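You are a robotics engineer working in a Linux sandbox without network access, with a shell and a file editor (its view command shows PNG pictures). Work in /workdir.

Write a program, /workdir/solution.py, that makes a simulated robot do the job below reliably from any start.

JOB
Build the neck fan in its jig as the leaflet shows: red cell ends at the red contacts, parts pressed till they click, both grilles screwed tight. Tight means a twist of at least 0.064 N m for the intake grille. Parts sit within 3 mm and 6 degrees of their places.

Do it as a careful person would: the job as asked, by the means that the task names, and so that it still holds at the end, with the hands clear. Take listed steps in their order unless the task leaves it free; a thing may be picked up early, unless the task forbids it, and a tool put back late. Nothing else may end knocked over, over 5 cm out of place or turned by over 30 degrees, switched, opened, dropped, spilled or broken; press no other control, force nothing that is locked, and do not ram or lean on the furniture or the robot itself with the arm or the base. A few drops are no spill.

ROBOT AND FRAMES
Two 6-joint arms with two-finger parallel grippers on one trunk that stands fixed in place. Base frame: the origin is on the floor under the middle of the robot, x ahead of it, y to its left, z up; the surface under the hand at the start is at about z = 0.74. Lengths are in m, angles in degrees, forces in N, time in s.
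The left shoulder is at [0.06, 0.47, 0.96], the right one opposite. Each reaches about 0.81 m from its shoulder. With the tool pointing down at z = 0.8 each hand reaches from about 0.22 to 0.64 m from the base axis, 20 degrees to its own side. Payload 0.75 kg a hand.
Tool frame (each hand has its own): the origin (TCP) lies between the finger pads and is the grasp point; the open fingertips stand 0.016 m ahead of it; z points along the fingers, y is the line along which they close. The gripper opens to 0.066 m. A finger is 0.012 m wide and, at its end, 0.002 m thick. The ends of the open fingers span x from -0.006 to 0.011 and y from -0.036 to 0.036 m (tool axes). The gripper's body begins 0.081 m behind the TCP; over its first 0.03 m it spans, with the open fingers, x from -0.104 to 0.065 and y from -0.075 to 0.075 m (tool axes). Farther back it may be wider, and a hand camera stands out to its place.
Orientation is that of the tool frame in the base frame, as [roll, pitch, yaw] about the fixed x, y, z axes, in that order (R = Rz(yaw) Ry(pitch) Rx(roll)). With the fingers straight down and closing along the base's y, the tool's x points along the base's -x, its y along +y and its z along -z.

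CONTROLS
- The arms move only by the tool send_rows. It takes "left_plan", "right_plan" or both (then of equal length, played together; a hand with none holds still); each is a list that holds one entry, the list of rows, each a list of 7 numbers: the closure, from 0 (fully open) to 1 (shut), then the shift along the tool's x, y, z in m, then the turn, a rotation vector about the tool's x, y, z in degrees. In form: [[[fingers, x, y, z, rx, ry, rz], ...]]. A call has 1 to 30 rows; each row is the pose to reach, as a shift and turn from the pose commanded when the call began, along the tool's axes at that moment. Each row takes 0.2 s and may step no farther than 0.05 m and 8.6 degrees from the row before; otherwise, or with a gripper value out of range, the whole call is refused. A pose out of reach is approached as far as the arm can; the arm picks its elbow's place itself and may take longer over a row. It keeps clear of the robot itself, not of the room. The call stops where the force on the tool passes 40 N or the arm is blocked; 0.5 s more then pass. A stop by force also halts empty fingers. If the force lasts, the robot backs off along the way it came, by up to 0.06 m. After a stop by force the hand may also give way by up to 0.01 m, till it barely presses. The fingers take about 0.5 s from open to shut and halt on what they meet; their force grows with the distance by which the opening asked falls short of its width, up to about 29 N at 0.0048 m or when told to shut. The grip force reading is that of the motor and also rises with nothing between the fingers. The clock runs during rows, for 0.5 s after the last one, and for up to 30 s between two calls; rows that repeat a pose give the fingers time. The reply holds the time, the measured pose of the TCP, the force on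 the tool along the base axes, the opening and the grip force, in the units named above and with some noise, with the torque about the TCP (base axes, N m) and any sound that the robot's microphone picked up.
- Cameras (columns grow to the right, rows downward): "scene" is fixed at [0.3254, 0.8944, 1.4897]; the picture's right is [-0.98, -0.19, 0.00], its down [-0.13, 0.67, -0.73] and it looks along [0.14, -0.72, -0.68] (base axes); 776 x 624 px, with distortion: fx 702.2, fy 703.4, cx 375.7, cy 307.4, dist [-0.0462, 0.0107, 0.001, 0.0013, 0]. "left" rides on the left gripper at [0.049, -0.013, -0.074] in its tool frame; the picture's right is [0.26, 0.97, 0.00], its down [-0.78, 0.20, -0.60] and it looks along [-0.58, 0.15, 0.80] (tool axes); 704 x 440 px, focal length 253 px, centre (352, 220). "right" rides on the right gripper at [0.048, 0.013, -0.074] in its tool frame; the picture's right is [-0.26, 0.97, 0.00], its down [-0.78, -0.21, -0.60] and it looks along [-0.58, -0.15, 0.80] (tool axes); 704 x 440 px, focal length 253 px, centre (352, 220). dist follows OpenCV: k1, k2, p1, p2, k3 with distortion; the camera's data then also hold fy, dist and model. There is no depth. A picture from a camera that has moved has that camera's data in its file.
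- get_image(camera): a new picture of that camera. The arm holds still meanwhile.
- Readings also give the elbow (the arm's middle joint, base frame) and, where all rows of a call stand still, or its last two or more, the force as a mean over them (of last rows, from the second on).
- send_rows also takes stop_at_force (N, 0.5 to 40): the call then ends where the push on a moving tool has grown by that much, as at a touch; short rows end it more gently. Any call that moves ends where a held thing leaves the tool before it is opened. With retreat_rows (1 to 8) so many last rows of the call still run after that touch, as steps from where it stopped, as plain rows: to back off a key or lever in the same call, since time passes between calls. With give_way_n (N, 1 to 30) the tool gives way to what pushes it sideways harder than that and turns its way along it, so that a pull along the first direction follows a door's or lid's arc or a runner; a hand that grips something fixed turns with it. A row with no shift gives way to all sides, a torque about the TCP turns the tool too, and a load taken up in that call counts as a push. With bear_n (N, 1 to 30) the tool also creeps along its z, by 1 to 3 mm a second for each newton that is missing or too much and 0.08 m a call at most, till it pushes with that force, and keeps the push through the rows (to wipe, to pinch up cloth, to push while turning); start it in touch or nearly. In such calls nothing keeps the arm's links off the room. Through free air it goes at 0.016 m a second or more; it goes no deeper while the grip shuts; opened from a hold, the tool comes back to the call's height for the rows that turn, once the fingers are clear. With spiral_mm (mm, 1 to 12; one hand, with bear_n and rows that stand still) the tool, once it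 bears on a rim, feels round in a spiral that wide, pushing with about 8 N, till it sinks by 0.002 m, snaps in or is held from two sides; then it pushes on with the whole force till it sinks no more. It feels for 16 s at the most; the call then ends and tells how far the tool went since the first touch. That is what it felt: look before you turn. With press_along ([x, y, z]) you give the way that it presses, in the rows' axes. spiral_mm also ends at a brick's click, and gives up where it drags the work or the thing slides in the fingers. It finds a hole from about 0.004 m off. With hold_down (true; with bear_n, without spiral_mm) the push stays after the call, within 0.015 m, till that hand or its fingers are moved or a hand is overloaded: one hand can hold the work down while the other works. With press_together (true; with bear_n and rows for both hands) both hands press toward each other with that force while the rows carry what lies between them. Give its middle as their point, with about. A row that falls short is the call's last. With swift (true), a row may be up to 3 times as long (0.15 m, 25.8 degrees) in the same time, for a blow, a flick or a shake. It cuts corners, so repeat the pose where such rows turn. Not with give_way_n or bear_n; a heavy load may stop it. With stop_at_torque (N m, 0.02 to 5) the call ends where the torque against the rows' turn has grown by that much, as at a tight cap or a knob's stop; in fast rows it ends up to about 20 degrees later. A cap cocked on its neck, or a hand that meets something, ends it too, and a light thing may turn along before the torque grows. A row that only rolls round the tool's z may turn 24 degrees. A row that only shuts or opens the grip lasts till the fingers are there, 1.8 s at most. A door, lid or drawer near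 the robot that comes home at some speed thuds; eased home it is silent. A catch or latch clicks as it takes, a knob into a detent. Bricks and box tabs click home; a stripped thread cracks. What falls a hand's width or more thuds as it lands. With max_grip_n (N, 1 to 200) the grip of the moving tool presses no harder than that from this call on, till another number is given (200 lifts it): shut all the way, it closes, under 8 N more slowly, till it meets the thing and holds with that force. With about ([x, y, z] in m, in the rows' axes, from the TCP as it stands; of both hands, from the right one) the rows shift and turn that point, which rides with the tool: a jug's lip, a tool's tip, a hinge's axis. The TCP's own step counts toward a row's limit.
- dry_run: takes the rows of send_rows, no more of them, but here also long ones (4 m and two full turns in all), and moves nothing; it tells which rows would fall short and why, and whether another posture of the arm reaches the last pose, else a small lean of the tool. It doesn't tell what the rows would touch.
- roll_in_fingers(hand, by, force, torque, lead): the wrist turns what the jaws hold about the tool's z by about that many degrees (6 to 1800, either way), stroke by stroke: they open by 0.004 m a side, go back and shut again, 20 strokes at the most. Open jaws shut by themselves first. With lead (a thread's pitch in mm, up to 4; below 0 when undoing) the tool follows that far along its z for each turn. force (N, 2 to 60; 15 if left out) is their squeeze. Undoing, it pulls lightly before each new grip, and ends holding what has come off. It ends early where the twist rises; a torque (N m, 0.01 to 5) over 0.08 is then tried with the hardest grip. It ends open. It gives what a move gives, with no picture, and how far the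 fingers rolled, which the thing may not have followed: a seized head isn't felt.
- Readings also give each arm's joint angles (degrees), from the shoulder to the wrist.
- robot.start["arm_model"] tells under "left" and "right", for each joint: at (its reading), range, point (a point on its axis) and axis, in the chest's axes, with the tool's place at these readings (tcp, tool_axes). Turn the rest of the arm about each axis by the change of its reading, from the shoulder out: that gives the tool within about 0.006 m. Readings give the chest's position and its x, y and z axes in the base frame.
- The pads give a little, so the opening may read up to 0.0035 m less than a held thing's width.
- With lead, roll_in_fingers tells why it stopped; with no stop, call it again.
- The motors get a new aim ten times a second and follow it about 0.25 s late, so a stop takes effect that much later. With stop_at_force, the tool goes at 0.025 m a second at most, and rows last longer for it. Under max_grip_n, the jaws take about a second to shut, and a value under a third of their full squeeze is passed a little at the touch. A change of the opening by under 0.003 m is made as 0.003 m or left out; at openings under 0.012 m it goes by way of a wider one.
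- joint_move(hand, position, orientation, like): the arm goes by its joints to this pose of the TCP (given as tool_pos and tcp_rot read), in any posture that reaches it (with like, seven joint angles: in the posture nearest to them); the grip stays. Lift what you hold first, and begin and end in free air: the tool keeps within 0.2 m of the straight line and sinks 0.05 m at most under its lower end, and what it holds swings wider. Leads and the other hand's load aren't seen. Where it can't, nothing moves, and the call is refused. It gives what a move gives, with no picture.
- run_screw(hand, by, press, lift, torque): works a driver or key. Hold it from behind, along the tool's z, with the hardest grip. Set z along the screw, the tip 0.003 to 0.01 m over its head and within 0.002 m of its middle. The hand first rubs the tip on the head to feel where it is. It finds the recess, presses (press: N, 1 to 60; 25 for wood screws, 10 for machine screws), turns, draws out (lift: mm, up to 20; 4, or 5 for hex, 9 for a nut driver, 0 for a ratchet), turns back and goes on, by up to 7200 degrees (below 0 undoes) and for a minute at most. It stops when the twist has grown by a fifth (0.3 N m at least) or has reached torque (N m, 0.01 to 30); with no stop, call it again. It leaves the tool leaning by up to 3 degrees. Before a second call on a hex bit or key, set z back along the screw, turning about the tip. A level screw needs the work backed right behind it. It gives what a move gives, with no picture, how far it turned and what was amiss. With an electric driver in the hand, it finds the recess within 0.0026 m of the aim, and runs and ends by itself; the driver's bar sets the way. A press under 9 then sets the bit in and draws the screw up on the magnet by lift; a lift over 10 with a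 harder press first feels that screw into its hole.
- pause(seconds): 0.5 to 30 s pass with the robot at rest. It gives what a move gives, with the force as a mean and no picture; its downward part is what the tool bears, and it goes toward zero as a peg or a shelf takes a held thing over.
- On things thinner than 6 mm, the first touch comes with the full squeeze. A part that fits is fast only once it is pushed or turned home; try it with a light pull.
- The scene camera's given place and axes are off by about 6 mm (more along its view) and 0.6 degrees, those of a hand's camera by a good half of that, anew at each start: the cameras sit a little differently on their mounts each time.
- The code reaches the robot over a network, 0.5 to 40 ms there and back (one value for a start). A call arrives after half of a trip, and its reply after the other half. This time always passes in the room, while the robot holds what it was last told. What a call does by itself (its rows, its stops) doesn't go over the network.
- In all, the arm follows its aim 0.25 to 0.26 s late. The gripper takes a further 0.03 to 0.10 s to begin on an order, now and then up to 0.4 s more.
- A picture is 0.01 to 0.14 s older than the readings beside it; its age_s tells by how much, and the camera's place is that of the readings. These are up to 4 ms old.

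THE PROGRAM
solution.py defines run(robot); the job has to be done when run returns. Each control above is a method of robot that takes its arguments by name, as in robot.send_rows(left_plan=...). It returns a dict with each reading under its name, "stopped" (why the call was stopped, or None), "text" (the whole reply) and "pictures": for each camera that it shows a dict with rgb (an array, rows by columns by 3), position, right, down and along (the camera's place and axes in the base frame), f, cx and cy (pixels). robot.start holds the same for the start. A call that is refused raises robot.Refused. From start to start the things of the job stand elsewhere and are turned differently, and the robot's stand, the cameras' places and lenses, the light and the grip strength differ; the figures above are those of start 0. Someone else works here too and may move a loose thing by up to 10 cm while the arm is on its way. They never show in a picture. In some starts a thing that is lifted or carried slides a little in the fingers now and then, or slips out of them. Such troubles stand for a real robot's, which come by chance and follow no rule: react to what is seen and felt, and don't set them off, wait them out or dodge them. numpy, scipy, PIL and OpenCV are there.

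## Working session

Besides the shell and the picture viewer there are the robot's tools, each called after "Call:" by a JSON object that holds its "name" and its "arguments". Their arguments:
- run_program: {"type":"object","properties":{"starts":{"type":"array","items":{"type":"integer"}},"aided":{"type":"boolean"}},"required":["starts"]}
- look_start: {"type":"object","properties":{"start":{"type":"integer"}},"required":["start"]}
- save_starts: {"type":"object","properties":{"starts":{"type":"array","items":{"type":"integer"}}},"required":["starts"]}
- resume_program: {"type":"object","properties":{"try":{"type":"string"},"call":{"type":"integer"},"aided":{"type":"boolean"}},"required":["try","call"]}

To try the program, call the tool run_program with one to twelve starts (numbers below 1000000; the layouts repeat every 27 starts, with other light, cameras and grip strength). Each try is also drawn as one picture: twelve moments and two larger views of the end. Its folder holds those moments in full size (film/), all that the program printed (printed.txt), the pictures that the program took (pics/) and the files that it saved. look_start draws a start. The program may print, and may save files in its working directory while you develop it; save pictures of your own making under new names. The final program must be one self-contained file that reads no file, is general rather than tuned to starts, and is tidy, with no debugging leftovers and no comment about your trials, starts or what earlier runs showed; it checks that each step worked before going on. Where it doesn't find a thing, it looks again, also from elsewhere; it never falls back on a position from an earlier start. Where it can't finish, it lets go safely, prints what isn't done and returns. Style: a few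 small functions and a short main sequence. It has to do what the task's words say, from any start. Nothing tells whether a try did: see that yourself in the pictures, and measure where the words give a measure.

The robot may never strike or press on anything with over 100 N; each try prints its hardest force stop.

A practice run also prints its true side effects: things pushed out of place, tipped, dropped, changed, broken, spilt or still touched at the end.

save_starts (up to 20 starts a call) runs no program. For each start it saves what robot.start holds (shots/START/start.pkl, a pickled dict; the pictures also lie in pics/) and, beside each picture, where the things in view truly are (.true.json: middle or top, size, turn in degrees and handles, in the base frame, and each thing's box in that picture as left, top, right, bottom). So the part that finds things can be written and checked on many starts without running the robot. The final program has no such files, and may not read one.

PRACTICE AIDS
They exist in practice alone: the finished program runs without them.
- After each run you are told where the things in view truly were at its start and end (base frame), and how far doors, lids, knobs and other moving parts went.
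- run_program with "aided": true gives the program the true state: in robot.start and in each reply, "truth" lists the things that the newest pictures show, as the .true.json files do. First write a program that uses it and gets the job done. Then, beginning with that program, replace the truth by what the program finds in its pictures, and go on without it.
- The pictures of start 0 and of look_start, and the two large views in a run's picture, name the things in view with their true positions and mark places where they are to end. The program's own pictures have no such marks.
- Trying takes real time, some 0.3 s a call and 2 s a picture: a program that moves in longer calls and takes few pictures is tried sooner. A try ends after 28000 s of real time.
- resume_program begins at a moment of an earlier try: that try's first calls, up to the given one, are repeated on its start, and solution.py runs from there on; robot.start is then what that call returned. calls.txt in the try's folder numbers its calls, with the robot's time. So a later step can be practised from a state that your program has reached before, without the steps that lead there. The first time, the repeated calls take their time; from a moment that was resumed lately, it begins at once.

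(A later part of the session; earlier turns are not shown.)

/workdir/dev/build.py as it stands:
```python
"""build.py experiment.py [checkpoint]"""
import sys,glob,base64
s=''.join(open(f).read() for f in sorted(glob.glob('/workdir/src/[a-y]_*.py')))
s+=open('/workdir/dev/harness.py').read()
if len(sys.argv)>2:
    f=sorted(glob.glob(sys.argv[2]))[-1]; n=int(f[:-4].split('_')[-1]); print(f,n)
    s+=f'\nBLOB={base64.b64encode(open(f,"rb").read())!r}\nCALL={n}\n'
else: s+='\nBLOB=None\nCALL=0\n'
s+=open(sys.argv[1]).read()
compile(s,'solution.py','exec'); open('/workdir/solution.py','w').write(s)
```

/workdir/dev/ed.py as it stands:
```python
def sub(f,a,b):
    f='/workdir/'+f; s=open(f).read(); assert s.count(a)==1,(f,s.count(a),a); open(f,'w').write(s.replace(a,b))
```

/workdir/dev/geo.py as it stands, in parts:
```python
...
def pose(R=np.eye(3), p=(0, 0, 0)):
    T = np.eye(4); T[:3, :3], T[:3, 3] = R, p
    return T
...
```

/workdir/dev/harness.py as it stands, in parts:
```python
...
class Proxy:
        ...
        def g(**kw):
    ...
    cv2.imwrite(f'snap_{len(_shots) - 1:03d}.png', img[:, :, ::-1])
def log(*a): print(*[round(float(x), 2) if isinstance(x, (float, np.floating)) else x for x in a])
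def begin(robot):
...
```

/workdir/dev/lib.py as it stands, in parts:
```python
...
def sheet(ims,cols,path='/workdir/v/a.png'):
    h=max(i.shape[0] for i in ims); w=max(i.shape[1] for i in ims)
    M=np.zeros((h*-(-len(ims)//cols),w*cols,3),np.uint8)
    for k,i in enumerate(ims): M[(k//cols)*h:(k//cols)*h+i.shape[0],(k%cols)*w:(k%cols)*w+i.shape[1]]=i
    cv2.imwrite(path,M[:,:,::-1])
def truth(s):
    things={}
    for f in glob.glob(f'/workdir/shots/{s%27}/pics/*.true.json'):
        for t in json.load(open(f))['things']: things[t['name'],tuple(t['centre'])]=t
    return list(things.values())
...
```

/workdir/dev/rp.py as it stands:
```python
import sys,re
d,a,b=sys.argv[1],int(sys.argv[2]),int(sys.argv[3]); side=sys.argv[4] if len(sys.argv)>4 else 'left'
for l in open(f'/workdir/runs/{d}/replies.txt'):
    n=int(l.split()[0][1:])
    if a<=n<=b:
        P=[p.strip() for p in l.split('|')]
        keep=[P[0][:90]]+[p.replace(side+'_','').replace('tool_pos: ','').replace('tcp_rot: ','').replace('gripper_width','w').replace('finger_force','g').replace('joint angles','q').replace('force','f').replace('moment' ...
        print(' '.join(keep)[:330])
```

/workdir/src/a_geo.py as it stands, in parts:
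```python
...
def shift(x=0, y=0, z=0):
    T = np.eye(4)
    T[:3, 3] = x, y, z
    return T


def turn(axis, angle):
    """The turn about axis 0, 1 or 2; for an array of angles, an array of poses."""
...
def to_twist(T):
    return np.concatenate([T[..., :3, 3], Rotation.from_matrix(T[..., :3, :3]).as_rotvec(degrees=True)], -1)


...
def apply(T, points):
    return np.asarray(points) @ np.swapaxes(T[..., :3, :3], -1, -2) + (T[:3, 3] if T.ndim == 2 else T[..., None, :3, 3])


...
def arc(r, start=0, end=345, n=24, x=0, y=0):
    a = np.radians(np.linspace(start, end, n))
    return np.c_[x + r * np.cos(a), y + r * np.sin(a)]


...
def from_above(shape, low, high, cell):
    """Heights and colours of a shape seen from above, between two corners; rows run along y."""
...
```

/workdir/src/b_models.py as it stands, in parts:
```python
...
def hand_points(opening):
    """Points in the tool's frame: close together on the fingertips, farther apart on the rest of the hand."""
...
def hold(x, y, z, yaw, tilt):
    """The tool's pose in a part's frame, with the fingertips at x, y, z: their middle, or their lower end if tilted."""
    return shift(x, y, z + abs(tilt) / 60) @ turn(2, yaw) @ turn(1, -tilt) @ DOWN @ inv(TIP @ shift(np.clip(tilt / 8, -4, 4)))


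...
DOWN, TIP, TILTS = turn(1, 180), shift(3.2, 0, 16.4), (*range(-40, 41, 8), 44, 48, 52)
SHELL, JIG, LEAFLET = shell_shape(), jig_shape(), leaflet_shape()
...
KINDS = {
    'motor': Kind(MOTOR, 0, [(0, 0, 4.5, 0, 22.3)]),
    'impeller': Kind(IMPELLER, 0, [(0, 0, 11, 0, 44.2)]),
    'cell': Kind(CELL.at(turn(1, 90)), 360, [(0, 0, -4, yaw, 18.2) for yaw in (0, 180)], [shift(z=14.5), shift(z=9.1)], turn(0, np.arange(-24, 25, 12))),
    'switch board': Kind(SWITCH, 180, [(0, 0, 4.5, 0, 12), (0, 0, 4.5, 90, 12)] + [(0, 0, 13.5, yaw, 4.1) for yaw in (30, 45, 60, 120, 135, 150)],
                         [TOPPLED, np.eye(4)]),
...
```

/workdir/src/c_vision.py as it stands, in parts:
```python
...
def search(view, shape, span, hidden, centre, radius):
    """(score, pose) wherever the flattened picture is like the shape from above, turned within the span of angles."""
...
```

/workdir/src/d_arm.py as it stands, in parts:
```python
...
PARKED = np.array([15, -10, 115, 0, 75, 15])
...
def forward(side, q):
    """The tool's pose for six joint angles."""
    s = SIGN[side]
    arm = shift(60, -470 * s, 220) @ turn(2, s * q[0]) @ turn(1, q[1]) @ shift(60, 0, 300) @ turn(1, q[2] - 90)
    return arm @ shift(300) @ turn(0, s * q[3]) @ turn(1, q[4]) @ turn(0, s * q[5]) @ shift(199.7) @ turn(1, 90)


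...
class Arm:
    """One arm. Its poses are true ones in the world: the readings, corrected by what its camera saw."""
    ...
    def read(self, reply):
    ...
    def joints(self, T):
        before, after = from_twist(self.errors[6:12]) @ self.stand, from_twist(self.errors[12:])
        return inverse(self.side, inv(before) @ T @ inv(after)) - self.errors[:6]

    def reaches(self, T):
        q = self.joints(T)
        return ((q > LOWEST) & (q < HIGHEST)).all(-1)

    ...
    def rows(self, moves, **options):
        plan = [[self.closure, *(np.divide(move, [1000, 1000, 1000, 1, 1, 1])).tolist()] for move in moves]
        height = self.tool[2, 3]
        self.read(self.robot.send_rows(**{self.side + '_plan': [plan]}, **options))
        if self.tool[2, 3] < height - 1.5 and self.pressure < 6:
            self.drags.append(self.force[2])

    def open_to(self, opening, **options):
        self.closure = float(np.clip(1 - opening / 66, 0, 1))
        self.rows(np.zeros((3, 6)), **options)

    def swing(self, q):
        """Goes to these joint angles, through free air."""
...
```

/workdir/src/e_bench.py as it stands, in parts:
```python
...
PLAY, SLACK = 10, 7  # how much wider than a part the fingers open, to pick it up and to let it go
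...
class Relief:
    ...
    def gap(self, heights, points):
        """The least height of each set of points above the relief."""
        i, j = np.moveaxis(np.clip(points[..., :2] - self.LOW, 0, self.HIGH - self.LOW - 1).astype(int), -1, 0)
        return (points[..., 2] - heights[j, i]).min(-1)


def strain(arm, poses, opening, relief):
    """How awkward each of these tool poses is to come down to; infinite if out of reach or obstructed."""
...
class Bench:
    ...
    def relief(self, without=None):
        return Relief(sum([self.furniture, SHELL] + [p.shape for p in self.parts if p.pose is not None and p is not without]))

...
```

View /workdir/runs/040_start36/film.png

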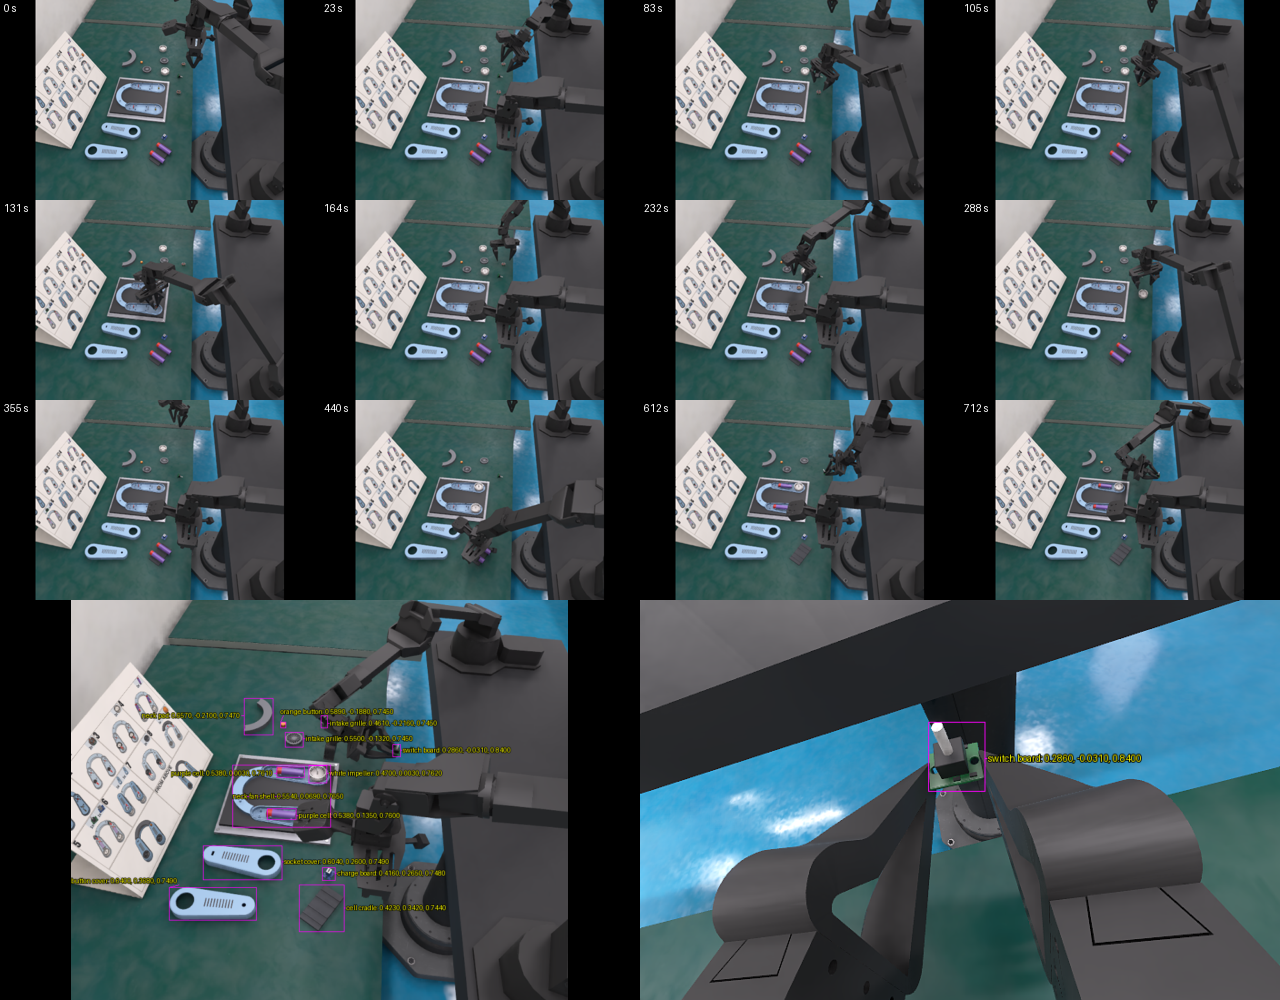

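```bash
cd /workdir/dev; python - <<'E'
from ed import sub
sub('dev/harness.py',"def log(*a): print(*[round(float(x), 2) if isinstance(x, (float, np.floating)) else x for x in a])",
"""_print = print
def print(*a):
    with open('log.txt', 'a') as fh: _print(*a, file=fh)
    if not str(a[0]).startswith((' ', 'CK', '==', 'found', 'REFUSED')): _print(*a)
def log(*a): print(*[round(float(x), 2) if isinstance(x, (float, np.floating)) else x for x in a])""")
E
cat > x8.py <<'E'

def run(robot):
    import re
    out=[]
    arm=Arm(robot,'right'); arm.stand=np.eye(4); Arm(robot,'left').swing(PARKED)
    rng=np.random.default_rng(0)
    for opening in (66,20):
        arm.open_to(opening)
        for k in range(110):
            yaw,tilt,z,y=rng.uniform(-150,150),rng.choice([0,0,rng.uniform(-40,50),rng.uniform(-40,50)]),rng.choice([20,20,45,85,120]),rng.uniform(-300,-50)
            T=shift(400,y,z)@turn(2,yaw)@turn(1,-tilt)@DOWN
            if not arm.reaches(T): continue
            if k%1==0:
                try: arm.swing(arm.joints(shift(z=130-z)@T))
                except Exception as e: continue
            xs=np.linspace(0,-280,29); P=np.array([shift(x)@T for x in xs])
            moves=to_twist(inv(arm.tool)@P)
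            try: r=robot.dry_run(right_plan=[[[arm.closure,*(m/[1000,1000,1000,1,1,1]).tolist()] for m in moves]])
            except robot.Refused as e: print(' refused',e); continue
            out.append((opening,yaw,tilt,z,y,r['text']))
            if len(out)<3: print(r['text'][:600])
    _pk.dump(out,open('probe.pkl','wb')); print(len(out))
E
python build.py x8.py
cat > ld.py <<'E'
from lib import *
import zlib,io,itertools
def load(run,call):
    f=glob.glob(f'/workdir/runs/{run}/ck_*_{call}.pkl')[0]
    class U(pickle.Unpickler):
        def persistent_load(s,i): return None if i=='robot' else itertools.cycle([(60,-90)]) if i=='cycle' else KINDS[i[1:]] if i[0]=='K' else globals()[i[1:]]
    return U(io.BytesIO(zlib.decompress(open(f,'rb').read()))).load()
def table(b,p,pose,open_):
    R=b.relief(without=p)
    for a in b.arms:
        c=np.array([strain(a,pose@p.kind.spins@g,w+open_,R).min() for g,w in p.kind.holds]).reshape(-1,len(TILTS))
        print(a.side); print(np.where(c>99,99,c).round(1))
E
cat > t10.py <<'E'
from ld import *
b=load('040_start30',409); p=b.parts[5]; print(to_twist(p.pose)); table(b,p,p.pose,PLAY); table(b,p,p.goal,SLACK)
b=load('040_start31',560); p=b.parts[6]; table(b,p,p.goal,SLACK)
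b=load('040_start38',1299); p=b.parts[12]; print(to_twist(p.pose)); table(b,p,p.pose,PLAY); table(b,p,p.goal,SLACK)
E
python t10.py
```

```text
[-95.86 176.4   14.66   0.01   0.02   0.75]
left
[[ 3.4  1.6  0.9  0.4  0.1  0.1  0.3  0.9  2.1  3.5  5.3  6.6  8.1  9.9]
 [ 2.6  1.8  1.2  0.7  0.5  0.6  0.9  1.5  2.4  3.7  5.8  7.3 99.  99. ]]
right
[[99. 99. 99. 99. 99. 99. 99. 99. 99. 99. 99. 99. 99. 99.]
 [99. 99. 99. 99. 99. 99. 99. 99. 99. 99. 99. 99. 99. 99.]]
left
[[99. 99. 99. 99. 99. 99. 99. 99. 99. 99. 99. 99. 99. 99.]
 [99. 99. 99. 99. 99. 99. 99. 99. 99. 99. 99. 99. 99. 99.]]
right
[[99.  99.  99.  99.  99.   6.1  6.1  2.6  3.5  4.7  7.  99.  99.  99. ]
 [ 4.7  3.6  3.2  2.7  4.6  5.4 99.  99.  99.  99.  99.  99.  99.  99. ]]
left
[[99.  99.  99.  99.  99.  99.  99.  99.  99.  99.  99.  99.  99.  99. ]
 [99.  99.  99.  99.  99.  99.  99.  99.  99.  99.  99.  99.  99.  99. ]
 [99.  99.  99.  99.  99.  99.  99.  99.  99.  99.  99.  99.  99.  99. ]
 [99.  99.  99.  99.  99.  99.  99.  99.  99.  99.  99.  99.  99.  99. ]
 [99.  99.  99.  99.  99.  99.  99.  99.  99.  99.  99.  99.  99.  99. ]
 [ 4.1  8.2 99.  99.  99.  99.  99.  99.  99.  99.   5.4  6.3  8.7 11.6]
 [99.  99.  99.  99.  99.  99.  99.  99.  99.  99.   5.1  7.1 99.  99. ]
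 [ 4.4 99.  99.  99.  99.  99.  99.  99.  99.  99.   5.9  6.5  8.5 99. ]]
right
[[99.  99.  99.   8.7 99.  99.  99.  99.  99.  99.  99.  99.  99.  99. ]
 [ 4.2  3.5  4.5 99.  99.  99.  99.  99.   5.8  4.7  6.1  7.3  8.8 10.5]
 [ 4.9  2.5  2.   2.  99.  99.  99.   2.   1.6  2.8  6.2  9.  99.  99. ]
 [99.  99.  99.  99.  99.  99.  99.   1.8  1.6  2.9  7.2 99.  99.  99. ]
 [ 3.7  2.3  1.8  2.  99.  99.  99.   2.5  1.6  2.8  5.2  7.   8.6  9.9]
 [99.  99.  99.  99.  99.  99.  99.  99.  99.  99.  99.  99.  99.  99. ]
 [99.  99.  99.  99.  99.  99.  99.  99.  99.  99.  99.  99.  99.  99. ]
 [99.  99.  99.  99.  99.  99.  99.  99.  99.  99.  99.  99.  99.  99. ]]
[ 211.08 -309.68    0.      0.43    0.02 -177.15]
left
[[99. 99. 99. 99. 99. 99. 99. 99. 99. 99. 99. 99. 99. 99.]
 [99. 99. 99. 99. 99. 99. 99. 99. 99. 99. 99. 99. 99. 99.]
 [99. 99. 99. 99. 99. 99. 99. 99. 99. 99. 99. 99. 99. 99.]
 [99. 99. 99. 99. 99. 99. 99. 99. 99. 99. 99. 99. 99. 99.]
 [99. 99. 99. 99. 99. 99. 99. 99. 99. 99. 99. 99. 99. 99.]
 [99. 99. 99. 99. 99. 99. 99. 99. 99. 99. 99. 99. 99. 99.]
 [99. 99. 99. 99. 99. 99. 99. 99. 99. 99. 99. 99. 99. 99.]
 [99. 99. 99. 99. 99. 99. 99. 99. 99. 99. 99. 99. 99. 99.]
 [99. 99. 99. 99. 99. 99. 99. 99. 99. 99. 99. 99. 99. 99.]
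 [99. 99. 99. 99. 99. 99. 99. 99. 99. 99. 99. 99. 99. 99.]
 [99. 99. 99. 99. 99. 99. 99. 99. 99. 99. 99. 99. 99. 99.]
 [99. 99. 99. 99. 99. 99. 99. 99. 99. 99. 99. 99. 99. 99.]
 [99. 99. 99. 99. 99. 99. 99. 99. 99. 99. 99. 99. 99. 99.]
 [99. 99. 99. 99. 99. 99. 99. 99. 99. 99. 99. 99. 99. 99.]]
right
[[99. 99. 99. 99. 99. 99. 99. 99. 99. 99. 99. 99. 99. 99.]
 [99. 99. 99. 99. 99. 99. 99. 99. 99. 99. 99. 99. 99. 99.]
 [99. 99. 99. 99. 99. 99. 99. 99. 99. 99. 99. 99. 99. 99.]
 [99. 99. 99. 99. 99. 99. 99. 99. 99. 99. 99. 99. 99. 99.]
 [99. 99. 99. 99. 99. 99. 99. 99. 99. 99. 99. 99. 99. 99.]
 [99. 99. 99. 99. 99. 99. 99. 99. 99. 99. 99. 99. 99. 99.]
 [99. 99. 99. 99. 99. 99. 99. 99. 99. 99. 99. 99. 99. 99.]
 [99. 99. 99. 99. 99. 99. 99. 99. 99. 99. 99. 99. 99. 99.]
 [99. 99. 99. 99. 99. 99. 99. 99. 99. 99. 99. 99. 99. 99.]
 [99. 99. 99. 99. 99. 99. 99. 99. 99. 99. 99. 99. 99. 99.]
 [99. 99. 99. 99. 99. 99. 99. 99. 99. 99. 99. 99. 99. 99.]
 [99. 99. 99. 99. 99. 99. 99. 99. 99. 99. 99. 99. 99. 99.]
 [99. 99. 99. 99. 99. 99. 99. 99. 99. 99. 99. 99. 99. 99.]
 [99. 99. 99. 99. 99. 99. 99. 99. 99. 99. 99. 99. 99. 99.]]
left
[[99.  99.  99.  99.  99.  99.  99.  99.  99.  99.  99.  99.  99.  99. ]
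 [99.  99.  99.  99.  99.  99.  99.  99.  99.  99.  99.  99.  99.  99. ]
 [99.  99.  99.  99.  99.  99.  99.  99.  99.  99.  99.  99.  99.  99. ]
 [99.  99.  99.  99.  99.  99.  99.  99.  99.  99.  99.  99.  99.  99. ]
 [99.  99.  99.  99.  99.  99.  99.  99.  99.  99.  99.  99.  99.  99. ]
 [99.  99.  99.  99.  99.  99.  99.  99.  99.  99.  99.  99.  99.  99. ]
 [99.  99.  99.  99.  99.  99.  99.  99.  99.  99.  99.  99.  99.  99. ]
 [99.  99.  99.  99.  99.  99.  99.  99.  99.  99.  99.  99.  99.  99. ]
 [99.  99.  99.  99.  99.  99.  99.  99.  99.  99.  99.  99.  99.  99. ]
 [99.  99.  99.  99.  99.  99.  99.  99.  99.  99.  99.  99.  99.  99. ]
 [99.  99.  99.  99.  99.  99.  99.  99.  99.  99.  99.  99.  99.  99. ]
 [99.  99.  99.  99.  99.  99.  99.  99.  99.  99.  99.  99.  99.  99. ]
 [ 7.2 99.  99.  99.  99.  99.  99.  99.  99.  99.  99.  99.  99.  99. ]
 [99.  99.  99.  99.  99.  99.  99.  99.  99.  99.   8.4  9.6 99.  99. ]]
right
[[99. 99. 99. 99. 99. 99. 99. 99. 99. 99. 99. 99. 99. 99.]
 [99. 99. 99. 99. 99. 99. 99. 99. 99. 99. 99. 99. 99. 99.]
 [99. 99. 99. 99. 99. 99. 99. 99. 99. 99. 99. 99. 99. 99.]
 [99. 99. 99. 99. 99. 99. 99. 99. 99. 99. 99. 99. 99. 99.]
 [99. 99. 99. 99. 99. 99. 99. 99. 99. 99. 99. 99. 99. 99.]
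 [99. 99. 99. 99. 99. 99. 99. 99. 99. 99. 99. 99. 99. 99.]
 [99. 99. 99. 99. 99. 99. 99. 99. 99. 99. 99. 99. 99. 99.]
 [99. 99. 99. 99. 99. 99. 99. 99. 99. 99. 99. 99. 99. 99.]
 [99. 99. 99. 99. 99. 99. 99. 99. 99. 99. 99. 99. 99. 99.]
 [99. 99. 99. 99. 99. 99. 99. 99. 99. 99. 99. 99. 99. 99.]
 [99. 99. 99. 99. 99. 99. 99. 99. 99. 99. 99. 99. 99. 99.]
 [99. 99. 99. 99. 99. 99. 99. 99. 99. 99. 99. 99. 99. 99.]
 [99. 99. 99. 99. 99. 99. 99. 99. 99. 99. 99. 99. 99. 99.]
 [99. 99. 99. 99. 99. 99. 99. 99. 99. 99. 99. 99. 99. 99.]]
```

Call:
{"name": "run_program", "arguments": {"starts": [36], "aided": true}}

```text
start 36: the program ran to its end; ended at 428 s after 409 calls; force stops 0; side effects: none; picture: runs/041_start36/film.png
truly, at the start (base frame, m): blower motor middle [0.37, 0.011, 0.745], turned -179.0 degrees; white impeller middle [0.482, -0.32, 0.749], turned 85.0 degrees; purple cell middle [0.435, 0.363, 0.754], turned -120.0 degrees; charge board middle [0.416, 0.265, 0.748], turned -115.0 degrees; socket cover middle [0.604, 0.26, 0.749], turned -94.0 degrees; intake grille middle [0.55, -0.132, 0.745], turned 172.0 degrees; blower motor middle [0.354, -0.2, 0.745], turned -49.0 degrees; white impeller middle [0.451, -0.126, 0.749], turned 27.0 degrees; purple cell middle [0.413, 0.325, 0.754], turned -120.0 degrees; switch board middle [0.367, -0.103, 0.746], turned -90.0 degrees; button cover middle [0.64, 0.368, 0.749], turned 93.0 degrees; intake grille middle [0.464, -0.216, 0.745], turned -70.0 degrees; orange button middle [0.589, -0.188, 0.745], turned -53.0 degrees; neck pad middle [0.657, -0.21, 0.747], turned 83.0 degrees; neck fan shell middle [0.554, 0.07, 0.765], turned -90.0 degrees; cell cradle middle [0.425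, 0.345, 0.744], turned -120.0 degrees
truly, at the end (base frame, m): blower motor middle [0.37, 0.011, 0.745], turned -179.0 degrees; white impeller middle [0.482, -0.32, 0.749], turned 85.0 degrees; purple cell middle [0.435, 0.363, 0.754], turned -120.0 degrees; charge board middle [0.416, 0.265, 0.748], turned -115.0 degrees; socket cover middle [0.604, 0.26, 0.749], turned -94.0 degrees; intake grille middle [0.55, -0.132, 0.745], turned 172.0 degrees; blower motor middle [0.354, -0.2, 0.745], turned -49.0 degrees; white impeller middle [0.451, -0.126, 0.749], turned 27.0 degrees; purple cell middle [0.413, 0.325, 0.754], turned -120.0 degrees; switch board middle [0.367, -0.103, 0.746], turned -90.0 degrees; button cover middle [0.64, 0.368, 0.749], turned 93.0 degrees; intake grille middle [0.464, -0.216, 0.745], turned -70.0 degrees; orange button middle [0.589, -0.188, 0.745], turned -53.0 degrees; neck pad middle [0.657, -0.21, 0.747], turned 83.0 degrees; cell cradle middle [0.425, 0.345, 0.744], turned -120.0 degrees; neck fan shell middle [0.554, 0.07, 0.765], turned -90.0 degrees
right hand would fall short: row 19, 20, 21, 22, 23, 24, 25, 26, 27, 28, 29 (row 19: the arm would meet the robot's body; short by 0.012 m and 0.0 degrees; no clear posture reaches the last pose from here)
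right hand would fall short: row 19, 20, 21, 22, 23, 24, 25, 26, 27, 28, 29 (row 19: the arm would meet the robot's body; short by 0.007 m and 0.0 degrees; no clear posture reaches the last pose from here)
203
```

```bash
cd /workdir/dev; cat > t11.py <<'E'
from lib import *
import re
D=pickle.load(open('/workdir/runs/041_start36/probe.pkl','rb')); rows=[]
for o,yaw,tilt,z,y,t in D:
    m=re.search(r'\(row (\d+): ([^;]*); short by ([\d.]+)',t)
    if not m or 'body' not in m[2]: rows.append(None); continue
    x=400-10*(int(m[1])-1)+min(1000*float(m[3]),10)
    rows.append((o,yaw,tilt,z,y,x,int(m[1])))
R=[r for r in rows if r and r[6]>1]; print(len(R),len(D), collections.Counter(re.sub(r'[\d.]+','',re.search(r'\(row \d+: ([^;]*)',t)[1]) if '(row' in t else 'ok' for *_,t in D))
for Z in (60,80,95,110,130,150,170):
    e=[]
    for o,yaw,tilt,z,y,x,_ in R:
        T=shift(x,y,z)@turn(2,yaw)@turn(1,-tilt)@DOWN; P=apply(T,np.concatenate(hand_points(o))); P=P[P[:,2]<Z]
        e.append(P[:,0].min() if len(P) else np.nan)
    e=np.array(e); print(Z,np.isnan(e).sum(),np.nanpercentile(e,[0,5,25,50,75,95,100]).round())
for r in sorted(R,key=lambda r:(r[3],r[0],r[1])):
    if r[2]==0 and r[3] in(20,120,85): print(np.round(r[:6]))
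E
python t11.py | head -90
```

```text
163 203 Counter({"the arm would meet the robot's body": 163, 'ok': 33, 'joint  at its end ( is at the shoulder)': 6, 'joint ,  at its end ( is at the shoulder)': 1})
60 38 [161. 166. 175. 179. 186. 202. 226.]
80 0 [146. 162. 174. 178. 180. 186. 201.]
95 0 [124. 147. 158. 167. 172. 178. 183.]
110 0 [111. 130. 151. 156. 163. 170. 181.]
130 0 [ 91. 118. 136. 153. 157. 169. 181.]
150 0 [ 70. 115. 132. 140. 155. 169. 181.]
170 0 [ 70. 111. 130. 136. 155. 166. 174.]
[  20. -144.    0.   20.  -67.  217.]
[  20. -111.    0.   20. -179.  218.]
[  20.  -96.    0.   20. -207.  210.]
[  20.  -88.    0.   20. -260.  210.]
[ 20. -87.   0.  20. -78. 215.]
[  20.  -65.    0.   20. -147.  218.]
[  20.  -38.    0.   20. -244.  217.]
[  20.   70.    0.   20. -111.  217.]
[  20.   79.    0.   20. -227.  215.]
[  20.   82.    0.   20. -108.  215.]
[  20.   89.    0.   20. -219.  210.]
[  20.   96.    0.   20. -255.  210.]
[  20.  105.    0.   20. -233.  217.]
[  20.  107.    0.   20. -205.  217.]
[  20.  117.    0.   20. -200.  218.]
[  20.  132.    0.   20. -109.  220.]
[  66. -126.    0.   20. -297.  236.]
[  66.  -97.    0.   20. -194.  235.]
[ 66. -92.   0.  20. -55. 235.]
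[  66.  -90.    0.   20. -105.  235.]
[  66.  -89.    0.   20. -219.  238.]
[  66.  -85.    0.   20. -283.  234.]
[  66.  -77.    0.   20. -228.  246.]
[  66.  -61.    0.   20. -192.  239.]
[  66.  -56.    0.   20. -240.  230.]
[  66.  -52.    0.   20. -218.  235.]
[ 66. -47.   0.  20. -80. 235.]
[  66.    6.    0.   20. -126.  206.]
[  66.    8.    0.   20. -156.  230.]
[  66.   34.    0.   20. -111.  230.]
[ 66.  41.   0.  20. -97. 230.]
[  66.   52.    0.   20. -274.  239.]
[  66.   63.    0.   20. -156.  239.]
[  66.   70.    0.   20. -118.  240.]
[  66.   82.    0.   20. -231.  240.]
[  66.   86.    0.   20. -216.  235.]
[ 66. 117.   0.  20. -92. 240.]
[ 66. 125.   0.  20. -83. 237.]
[  66.  147.    0.   20. -153.  230.]
[  20. -148.    0.   85. -128.  195.]
[  20.  -73.    0.   85. -190.  196.]
[  20.  -56.    0.   85. -296.  198.]
[  20.  -48.    0.   85. -277.  200.]
[  20.  -47.    0.   85. -208.  196.]
[  20.   51.    0.   85. -113.  194.]
[ 20.  74.   0.  85. -89. 198.]
[  20.   87.    0.   85. -100.  196.]
[  20.   94.    0.   85. -251.  196.]
[  66.  -35.    0.   85. -179.  209.]
[  66.  -35.    0.   85. -137.  208.]
[ 66.  26.   0.  85. -94. 205.]
[  66.   31.    0.   85. -238.  207.]
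[  66.   40.    0.   85. -220.  210.]
[  66.   53.    0.   85. -152.  210.]
[  66.   59.    0.   85. -167.  215.]
[ 66.  73.   0.  85. -95. 218.]
[  66.   77.    0.   85. -196.  218.]
[  66.  101.    0.   85. -211.  217.]
[  66.  108.    0.   85. -121.  220.]
[  66.  118.    0.   85. -103.  215.]
[  66.  119.    0.   85. -158.  210.]
```

```bash
cd /workdir/dev; cat >> t11.py <<'E'
print('FIT')
A=np.array([r[:6] for r in R]); T=np.array([shift(x,y,z)@turn(2,yaw)@turn(1,-tilt)@DOWN for o,yaw,tilt,z,y,x in A]); O=A[:,0]
def gaps(p,T,O,n):
    S=p[3:3+3*n].reshape(n,3); C=apply(T,np.c_[S[:,0],0*S[:,0],S[:,1]])
    d=np.hypot(np.maximum(C[...,0]-p[0],0),np.maximum(C[...,2]-p[1],0))-S[:,2]
    d[:,0]-=p[2]*O
    return d
from scipy.optimize import minimize
rng=np.random.default_rng(0)
for n in (2,3):
    best=[]
    for k in range(60):
        p0=np.r_[165,70,.45,0,-20,35,-60,-100,45,50,-90,30][:3+3*n]+rng.normal(size=3+3*n)*np.r_[5,15,.05,[15,15,8]*n]
        r=least_squares(lambda p:np.r_[gaps(p,T,O,n).min(1),(p[0]-165)/10],p0,loss='soft_l1',f_scale=3); best.append((r.cost,r.x))
    c,p=min(best,key=lambda b:b[0]); g=gaps(p,T,O,n); print(n,c,p.round(2),np.percentile(g.min(1),[0,5,25,50,75,95,100]).round(),np.bincount(g.argmin(1)))
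    for side,q,o in (('left',[71.5,59.4,52.1,-13.2,48.3,-144.6],66),('right',[55.9,27.3,112.2,4.4,62.1,5.1],66),('right',[68.2,33.4,101.4,-49.8,43.8,-75.9],22)):
        print(gaps(p,forward(side,np.array(q))[None],np.array([o]),n))
E
python t11.py | sed -n '/FIT/,$p'
```

```text
FIT
2 14.888282749292994 [ 238.71  416.27    0.     -5.51    4.02    0.     33.68 -396.27    0.  ] [-0. -0. -0. -0. -0.  0.  0.] [134  29]
[[53.49 -0.  ]]
[[-0.   68.78]]
[[90.65 -0.  ]]
3 14.60791541412386 [237.35  63.17   0.   -21.56  25.56  -0.   -38.99 -66.69  11.63 212.74 -18.14   0.  ] [-0. -0. -0. -0. -0.  0.  0.] [91  4 68]
[[ 49.92   4.93 206.09]]
[[-0.   29.46 78.41]]
[[ 90.91  27.93 291.76]]
```

```bash
cd /workdir/dev; python - <<'E'
s=open('t11.py').read()
s=s.replace("d=np.hypot(np.maximum(C[...,0]-p[0],0),np.maximum(C[...,2]-p[1],0))-S[:,2]","u,v=C[...,0]-165,C[...,2]-p[1]; d=np.hypot(np.maximum(u,0),np.maximum(v,0))+np.minimum(np.maximum(u,v),0)-S[:,2]")
open('t11.py','w').write(s)
E
python t11.py | sed -n '/FIT/,$p'
```

```text
FIT
2 1925.2631030838234 [ 165.     87.49    0.37   -2.11  -48.99   44.1   -27.22 -134.36   83.41] [-40. -13.  -4.  -0.   3.  13.  27.] [133  30]
[[46.66  8.12]]
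[[ 4.88 49.29]]
[[85.69 13.9 ]]
3 1758.2275293592552 [ 164.92   85.5     0.37   -2.73  -46.53   44.11  -37.09 -145.56   84.75   -1.24  -94.49   59.9 ] [-40. -10.  -4.  -0.   4.  13.  26.] [122  10  31]
[[47.05  4.6  47.06]]
[[ 4.75 60.3  36.98]]
[[86.57  7.55 64.28]]
```

```bash
cd /workdir/dev; cat > t10.py <<'E'
from ld import *
b=load('040_start38',1299); p=b.parts[12]; a=b.arms[1]; R=b.relief(without=p)
print(a.errors, to_twist(a.stand))
H,C=from_above(sum([b.furniture,SHELL]+[q.shape for q in b.parts]),np.array([-450,-600]),np.array([550,600]),1.5)
img=np.ascontiguousarray(np.uint8(np.clip(C,0,255))[::-1]); top=np.uint8(b.top.rgb); 
b2=load('040_start30',409); 
sheet([img,cv2.resize(np.uint8(b2.top.rgb),None,fx=2.2,fy=2.2)],2)
res=[]
for ang in range(-64,65,8):
  for yaw in (90,-90):
    for sk in (-24,-12,0,12,24):
      for tilt in range(-48,65,4):
        g=hold(*arc(66,ang,ang,1,-66)[0],4,ang+yaw+sk,tilt); T=p.pose@g; q=a.joints(T)
        if q[2]>11.5:
            tips,body=hand_points(34); res.append((ang,yaw,sk,tilt,*q[[1,2,4,5]],R.gap(R.wide,apply(T,body)),R.gap(R.fine,apply(T,tips)),R.gap(R.near,apply(T,body))))
res=np.array(res); ok=res[(res[:,4]<71)&(res[:,5]>18)&(res[:,6]>10)&(res[:,10]>0)&(np.abs(res[:,7])<170)]; print(len(res),len(ok)); print(ok[np.argsort(ok[:,4])][:40].round(1))
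E
python t10.py
```

```text
[ 0.04 -0.   -0.03 -0.13  0.4   0.33 -0.03  2.99 -0.36  0.03 -0.02  0.33 -0.02 -0.01  0.04  0.05  0.    0.  ] [-519.32  -71.59    0.      0.      0.     -0.14]
192 22
[[  64.    90.    24.    56.    67.1   52.9   14.5   79.6    0.3    4.     0.3]
 [ -32.   -90.   -24.    56.    67.2   52.7   17.   -82.9    0.2    3.9    0.2]
 [  64.    90.    24.    52.    67.7   49.    17.5   56.3    7.4    4.     7.4]
 [ -32.   -90.   -24.    52.    67.8   48.8   19.6  -62.1    7.2    3.8    7.2]
 [  56.    90.    24.    56.    67.9   51.3   23.8   86.3    0.2    4.     0.2]
 [ -40.   -90.   -24.    52.    68.2   47.9   13.4  -35.7    7.3    3.9    7.3]
 [ -24.   -90.   -24.    56.    68.4   50.2   26.5  -87.6    0.2    3.8    0.2]
 [  56.    90.    24.    52.    68.4   47.6   25.6   70.8    7.3    4.     7.3]
 [ -24.   -90.   -24.    52.    68.9   46.5   28.2  -73.6    7.3    3.8    7.3]
 [  64.    90.    24.    48.    69.1   43.8   22.9   40.7   14.4    4.    14.4]
 [ -32.   -90.   -24.    48.    69.1   43.8   24.5  -46.9   14.3    3.8   14.3]
 [  56.    90.    24.    48.    69.6   42.7   29.4   57.4   14.4    4.    14.4]
 [ -40.   -90.   -24.    48.    69.7   42.4   20.5  -23.5   14.3    3.9   14.3]
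 [ -24.   -90.   -24.    48.    70.1   41.7   31.7  -61.1   14.3    3.8   14.3]
 [  48.    90.    24.    56.    70.2   46.3   33.7   88.     0.2    3.9    0.2]
 [ -32.    90.   -24.   -44.    70.2   40.1   29.4  141.7    6.1    3.9    6.1]
 [ -48.   -90.   -24.    52.    70.2   43.7   13.6    6.7    7.3    3.9    7.3]
 [ -48.   -90.   -12.    56.    70.3   46.1   13.6  -62.     0.2    3.9    0.2]
 [  64.   -90.    24.   -44.    70.3   39.9   28.4 -147.1    6.2    4.1    6.2]
 [ -40.   -90.   -12.    56.    70.3   46.    22.1  -77.5    0.2    3.9    0.2]
 [  48.    90.    24.    52.    70.7   42.7   35.1   77.1    7.3    3.9    7.3]
 [  56.   -90.    24.   -44.    70.8   39.    33.7 -131.     6.2    4.     6.2]]
```

View /workdir/v/a.png

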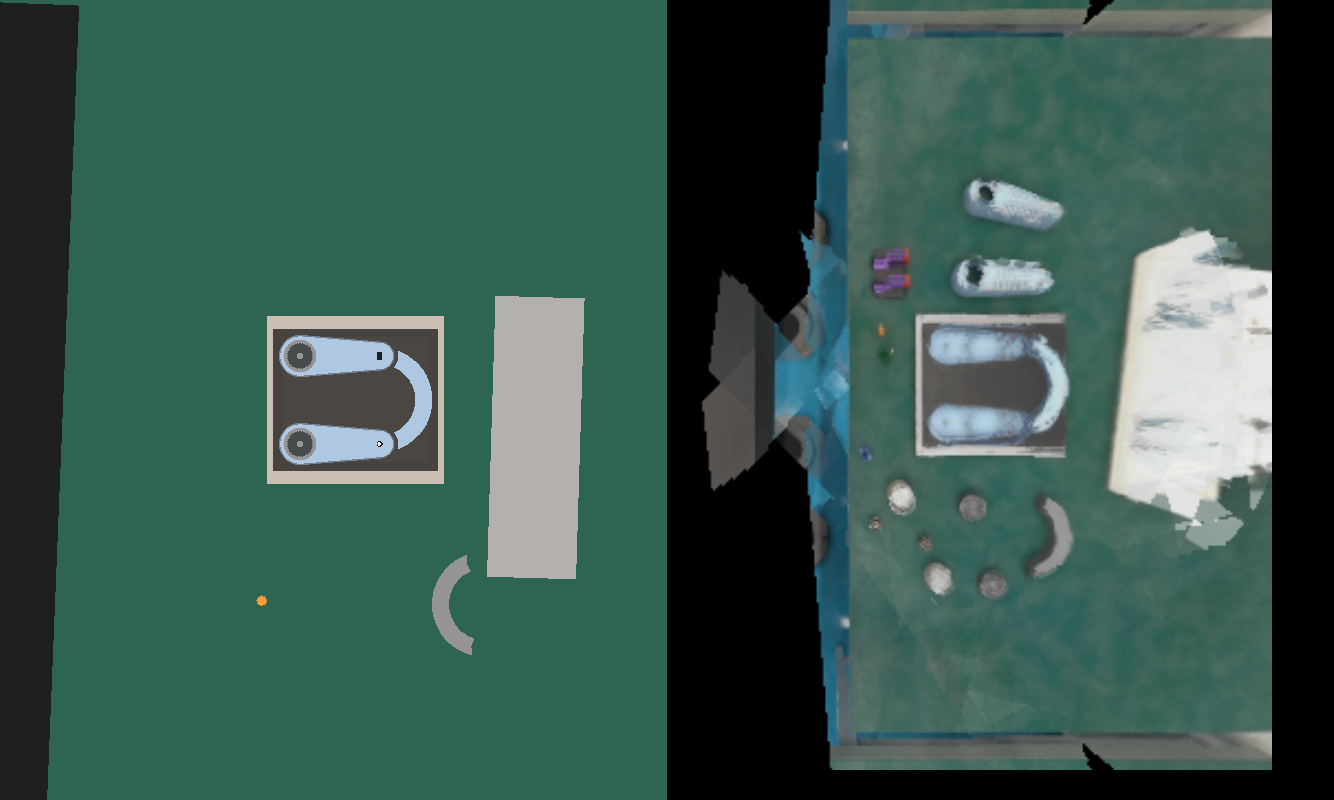

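```bash
cd /workdir; cat > dev/tr.py <<'E'
import sys
d,name=sys.argv[1],sys.argv[2]; a,b=(int(sys.argv[3]),int(sys.argv[4])) if len(sys.argv)>3 else (0,9999); last=None
for l in open(f'/workdir/runs/{d}/truth.txt'):
    n,cam,T=eval(l)
    if isinstance(T,dict): T=T.get('things',T)
    v=[(t['centre'],t['yaw'],t['tilt']) for t in T or [] if name in t['name']]
    if a<=n<=b and v and v!=last: print(n,cam,v); last=v
E
head -c 500 runs/040_start33/truth.txt; echo; python dev/tr.py 040_start33 switch 470 600; python dev/rp.py 040_start33 488 500 left | cut -c1-200; python dev/tr.py 040_start35 orange 1070 1200; grep -n "closed" runs/040_start35/printed.txt | tail -10 | head -3;  grep -n "closed" runs/040_start38/printed.txt | grep " 4.1"; python - <<'E'
import cv2,numpy as np
ims=[cv2.imread(f'runs/040_start33/snap_{n:03d}.png') for n in (30,31,32)]+[cv2.imread(f'runs/040_start31/snap_{n:03d}.png') for n in (34,35,36)]
cv2.imwrite('v/a.png',np.vstack([np.hstack(ims[:3]),np.hstack(ims[3:])]))
E
```

```text
(3, 'left', [{'name': 'blower motor', 'centre': [0.652, -0.114, 0.745], 'size': [0.022, 0.022, 0.01], 'yaw': 89.0, 'tilt': 0, 'foot_top_z': [0.74, 0.75]}, {'name': 'white impeller', 'centre': [0.319, 0.13, 0.749], 'size': [0.044, 0.044, 0.019], 'yaw': -60.0, 'tilt': 0, 'foot_top_z': [0.74, 0.758]}, {'name': 'purple cell', 'centre': [0.307, 0.339, 0.754], 'size': [0.018, 0.065, 0.018], 'yaw': -68.0, 'tilt': 8, 'foot_top_z': [0.744, 0.765]}, {'name': 'charge board', 'centre': [0.321, -0.117, 0.748
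481 left [([0.296, -0.024, 0.753], -146.0, 0)]
505 left [([0.308, 0.021, 0.753], -98.0, 0)]
#488 get_image [('camera', 'left')] taken
#489 send_rows [] t: 690.0 [0.297, -0.0268, 0.7844] [179.7, 16.4, 79.0] f: [-0.7, -0.4, 1.4] m: [-0.06, -0.02, 0.04] w: 0.0241 g: 0.2 q: [60.8, 43.9, 0.0, 78.1, 14.3, 46.1, -49.1]
#490 send_rows [] t: 691.3 [0.2974, -0.025, 0.7791] [179.5, 15.9, 78.7] f: [-1.2, 3.8, 2.1] m: [0.04, 0.06, 0.0] w: 0.0241 g: 0.0 q: [60.8, 44.4, 0.0, 78.1, 13.8, 45.9, -49.1]
#491 send_rows [] t: 692.3 [0.2994, -0.0273, 0.7767] [178.9, 16.5, 78.8] f: [0.2, -0.6, 0.7] m: [0.1, 0.02, -0.05] w: 0.0241 g: 0.1 q: [60.8, 44.8, 0.0, 78.1, 13.9, 44.7, -49.1]
#492 send_rows [] t: 693.4 [0.2975, -0.0271, 0.7739] [179.6, 16.5, 79.0] f: [-2.4, 4.4, 1.9] m: [-0.07, 0.03, 0.04] w: 0.0241 g: 0.1 q: [60.8, 45.1, 0.0, 78.1, 14.6, 44.8, -49.5]
#493 send_rows [] t: 694.3 [0.297, -0.0263, 0.7702] [179.8, 16.2, 79.1] f: [-1.9, 2.0, 1.2] m: [0.09, 0.05, 0.04] w: 0.0241 g: 0.0 q: [60.8, 45.5, 0.0, 78.1, 14.5, 44.7, -49.4]
#494 send_rows [] t: 695.2 [0.2967, -0.0258, 0.7678] [179.9, 16.1, 79.1] f: [-2.9, 3.3, 2.8] m: [0.09, 0.06, 0.0] w: 0.0241 g: 0.0 q: [60.8, 45.8, 0.0, 78.0, 14.5, 44.7, -49.4]
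#495 send_rows [] t: 696.2 [0.297, -0.0276, 0.7681] [179.6, 16.6, 78.5] f: [-0.2, 0.4, 1.0] m: [0.1, 0.01, -0.01] w: 0.0241 g: 0.0 q: [60.8, 45.8, 0.0, 78.0, 14.9, 44.2, -50.3]
#496 send_rows [] t: 697.1 [0.2984, -0.0261, 0.7678] [179.3, 16.1, 78.7] f: [-1.3, 3.5, 1.0] m: [-0.06, -0.03, -0.04] w: 0.0241 g: 0.0 q: [60.8, 45.8, 0.0, 78.0, 14.1, 44.3, -49.5]
#497 send_rows [] t: 698.0 [0.2972, -0.0268, 0.768] [179.7, 16.4, 78.9] f: [-1.8, 1.2, 2.3] m: [0.05, -0.01, 0.05] w: 0.0241 g: 0.1 q: [60.8, 45.8, 0.0, 78.0, 14.8, 44.3, -49.8]
#498 send_rows [] t: 699.3 [0.2977, -0.0282, 0.7683] [179.5, 16.7, 79.0] f: [-0.3, 0.6, 1.1] m: [0.02, -0.01, 0.04] w: 0.0 g: 25.4 q: [60.8, 45.8, 0.0, 78.0, 14.9, 44.0, -49.9]
#499 send_rows [] t: 700.7 [0.2972, -0.0274, 0.7682] [179.7, 16.6, 79.0] f: [-0.6, 1.8, 1.3] m: [-0.07, -0.02, 0.03] w: 0.0079 g: 0.0 q: [60.8, 45.8, 0.0, 78.0, 14.9, 44.2, -49.9]
#500 send_rows [] t: 702.0 [0.2961, -0.0258, 0.7676] [-179.9, 16.1, 79.0] f: [-0.1, 0.1, -0.6] m: [-0.08, 0.0, -0.02] w: 0.0079 g: 0.0 q: [60.8, 45.8, 0.0, 78.0, 14.9, 44.8, -49.9]
1082 right [([0.228, -0.205, 0.745], -178.0, 0)]
1104 right [([0.223, -0.213, 0.745], 159.0, 0)]
1154 right [([0.218, -0.224, 0.747], -133.0, 90)]
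1181 right [([0.218, -0.224, 0.747], -150.0, 90)]
383:  closed 23.7 24.2 33.1
406:  closed 0.0 14.2 25.9
416:  closed 0.0 14.2 25.1
199:  closed 2.4 4.1 30.9
```

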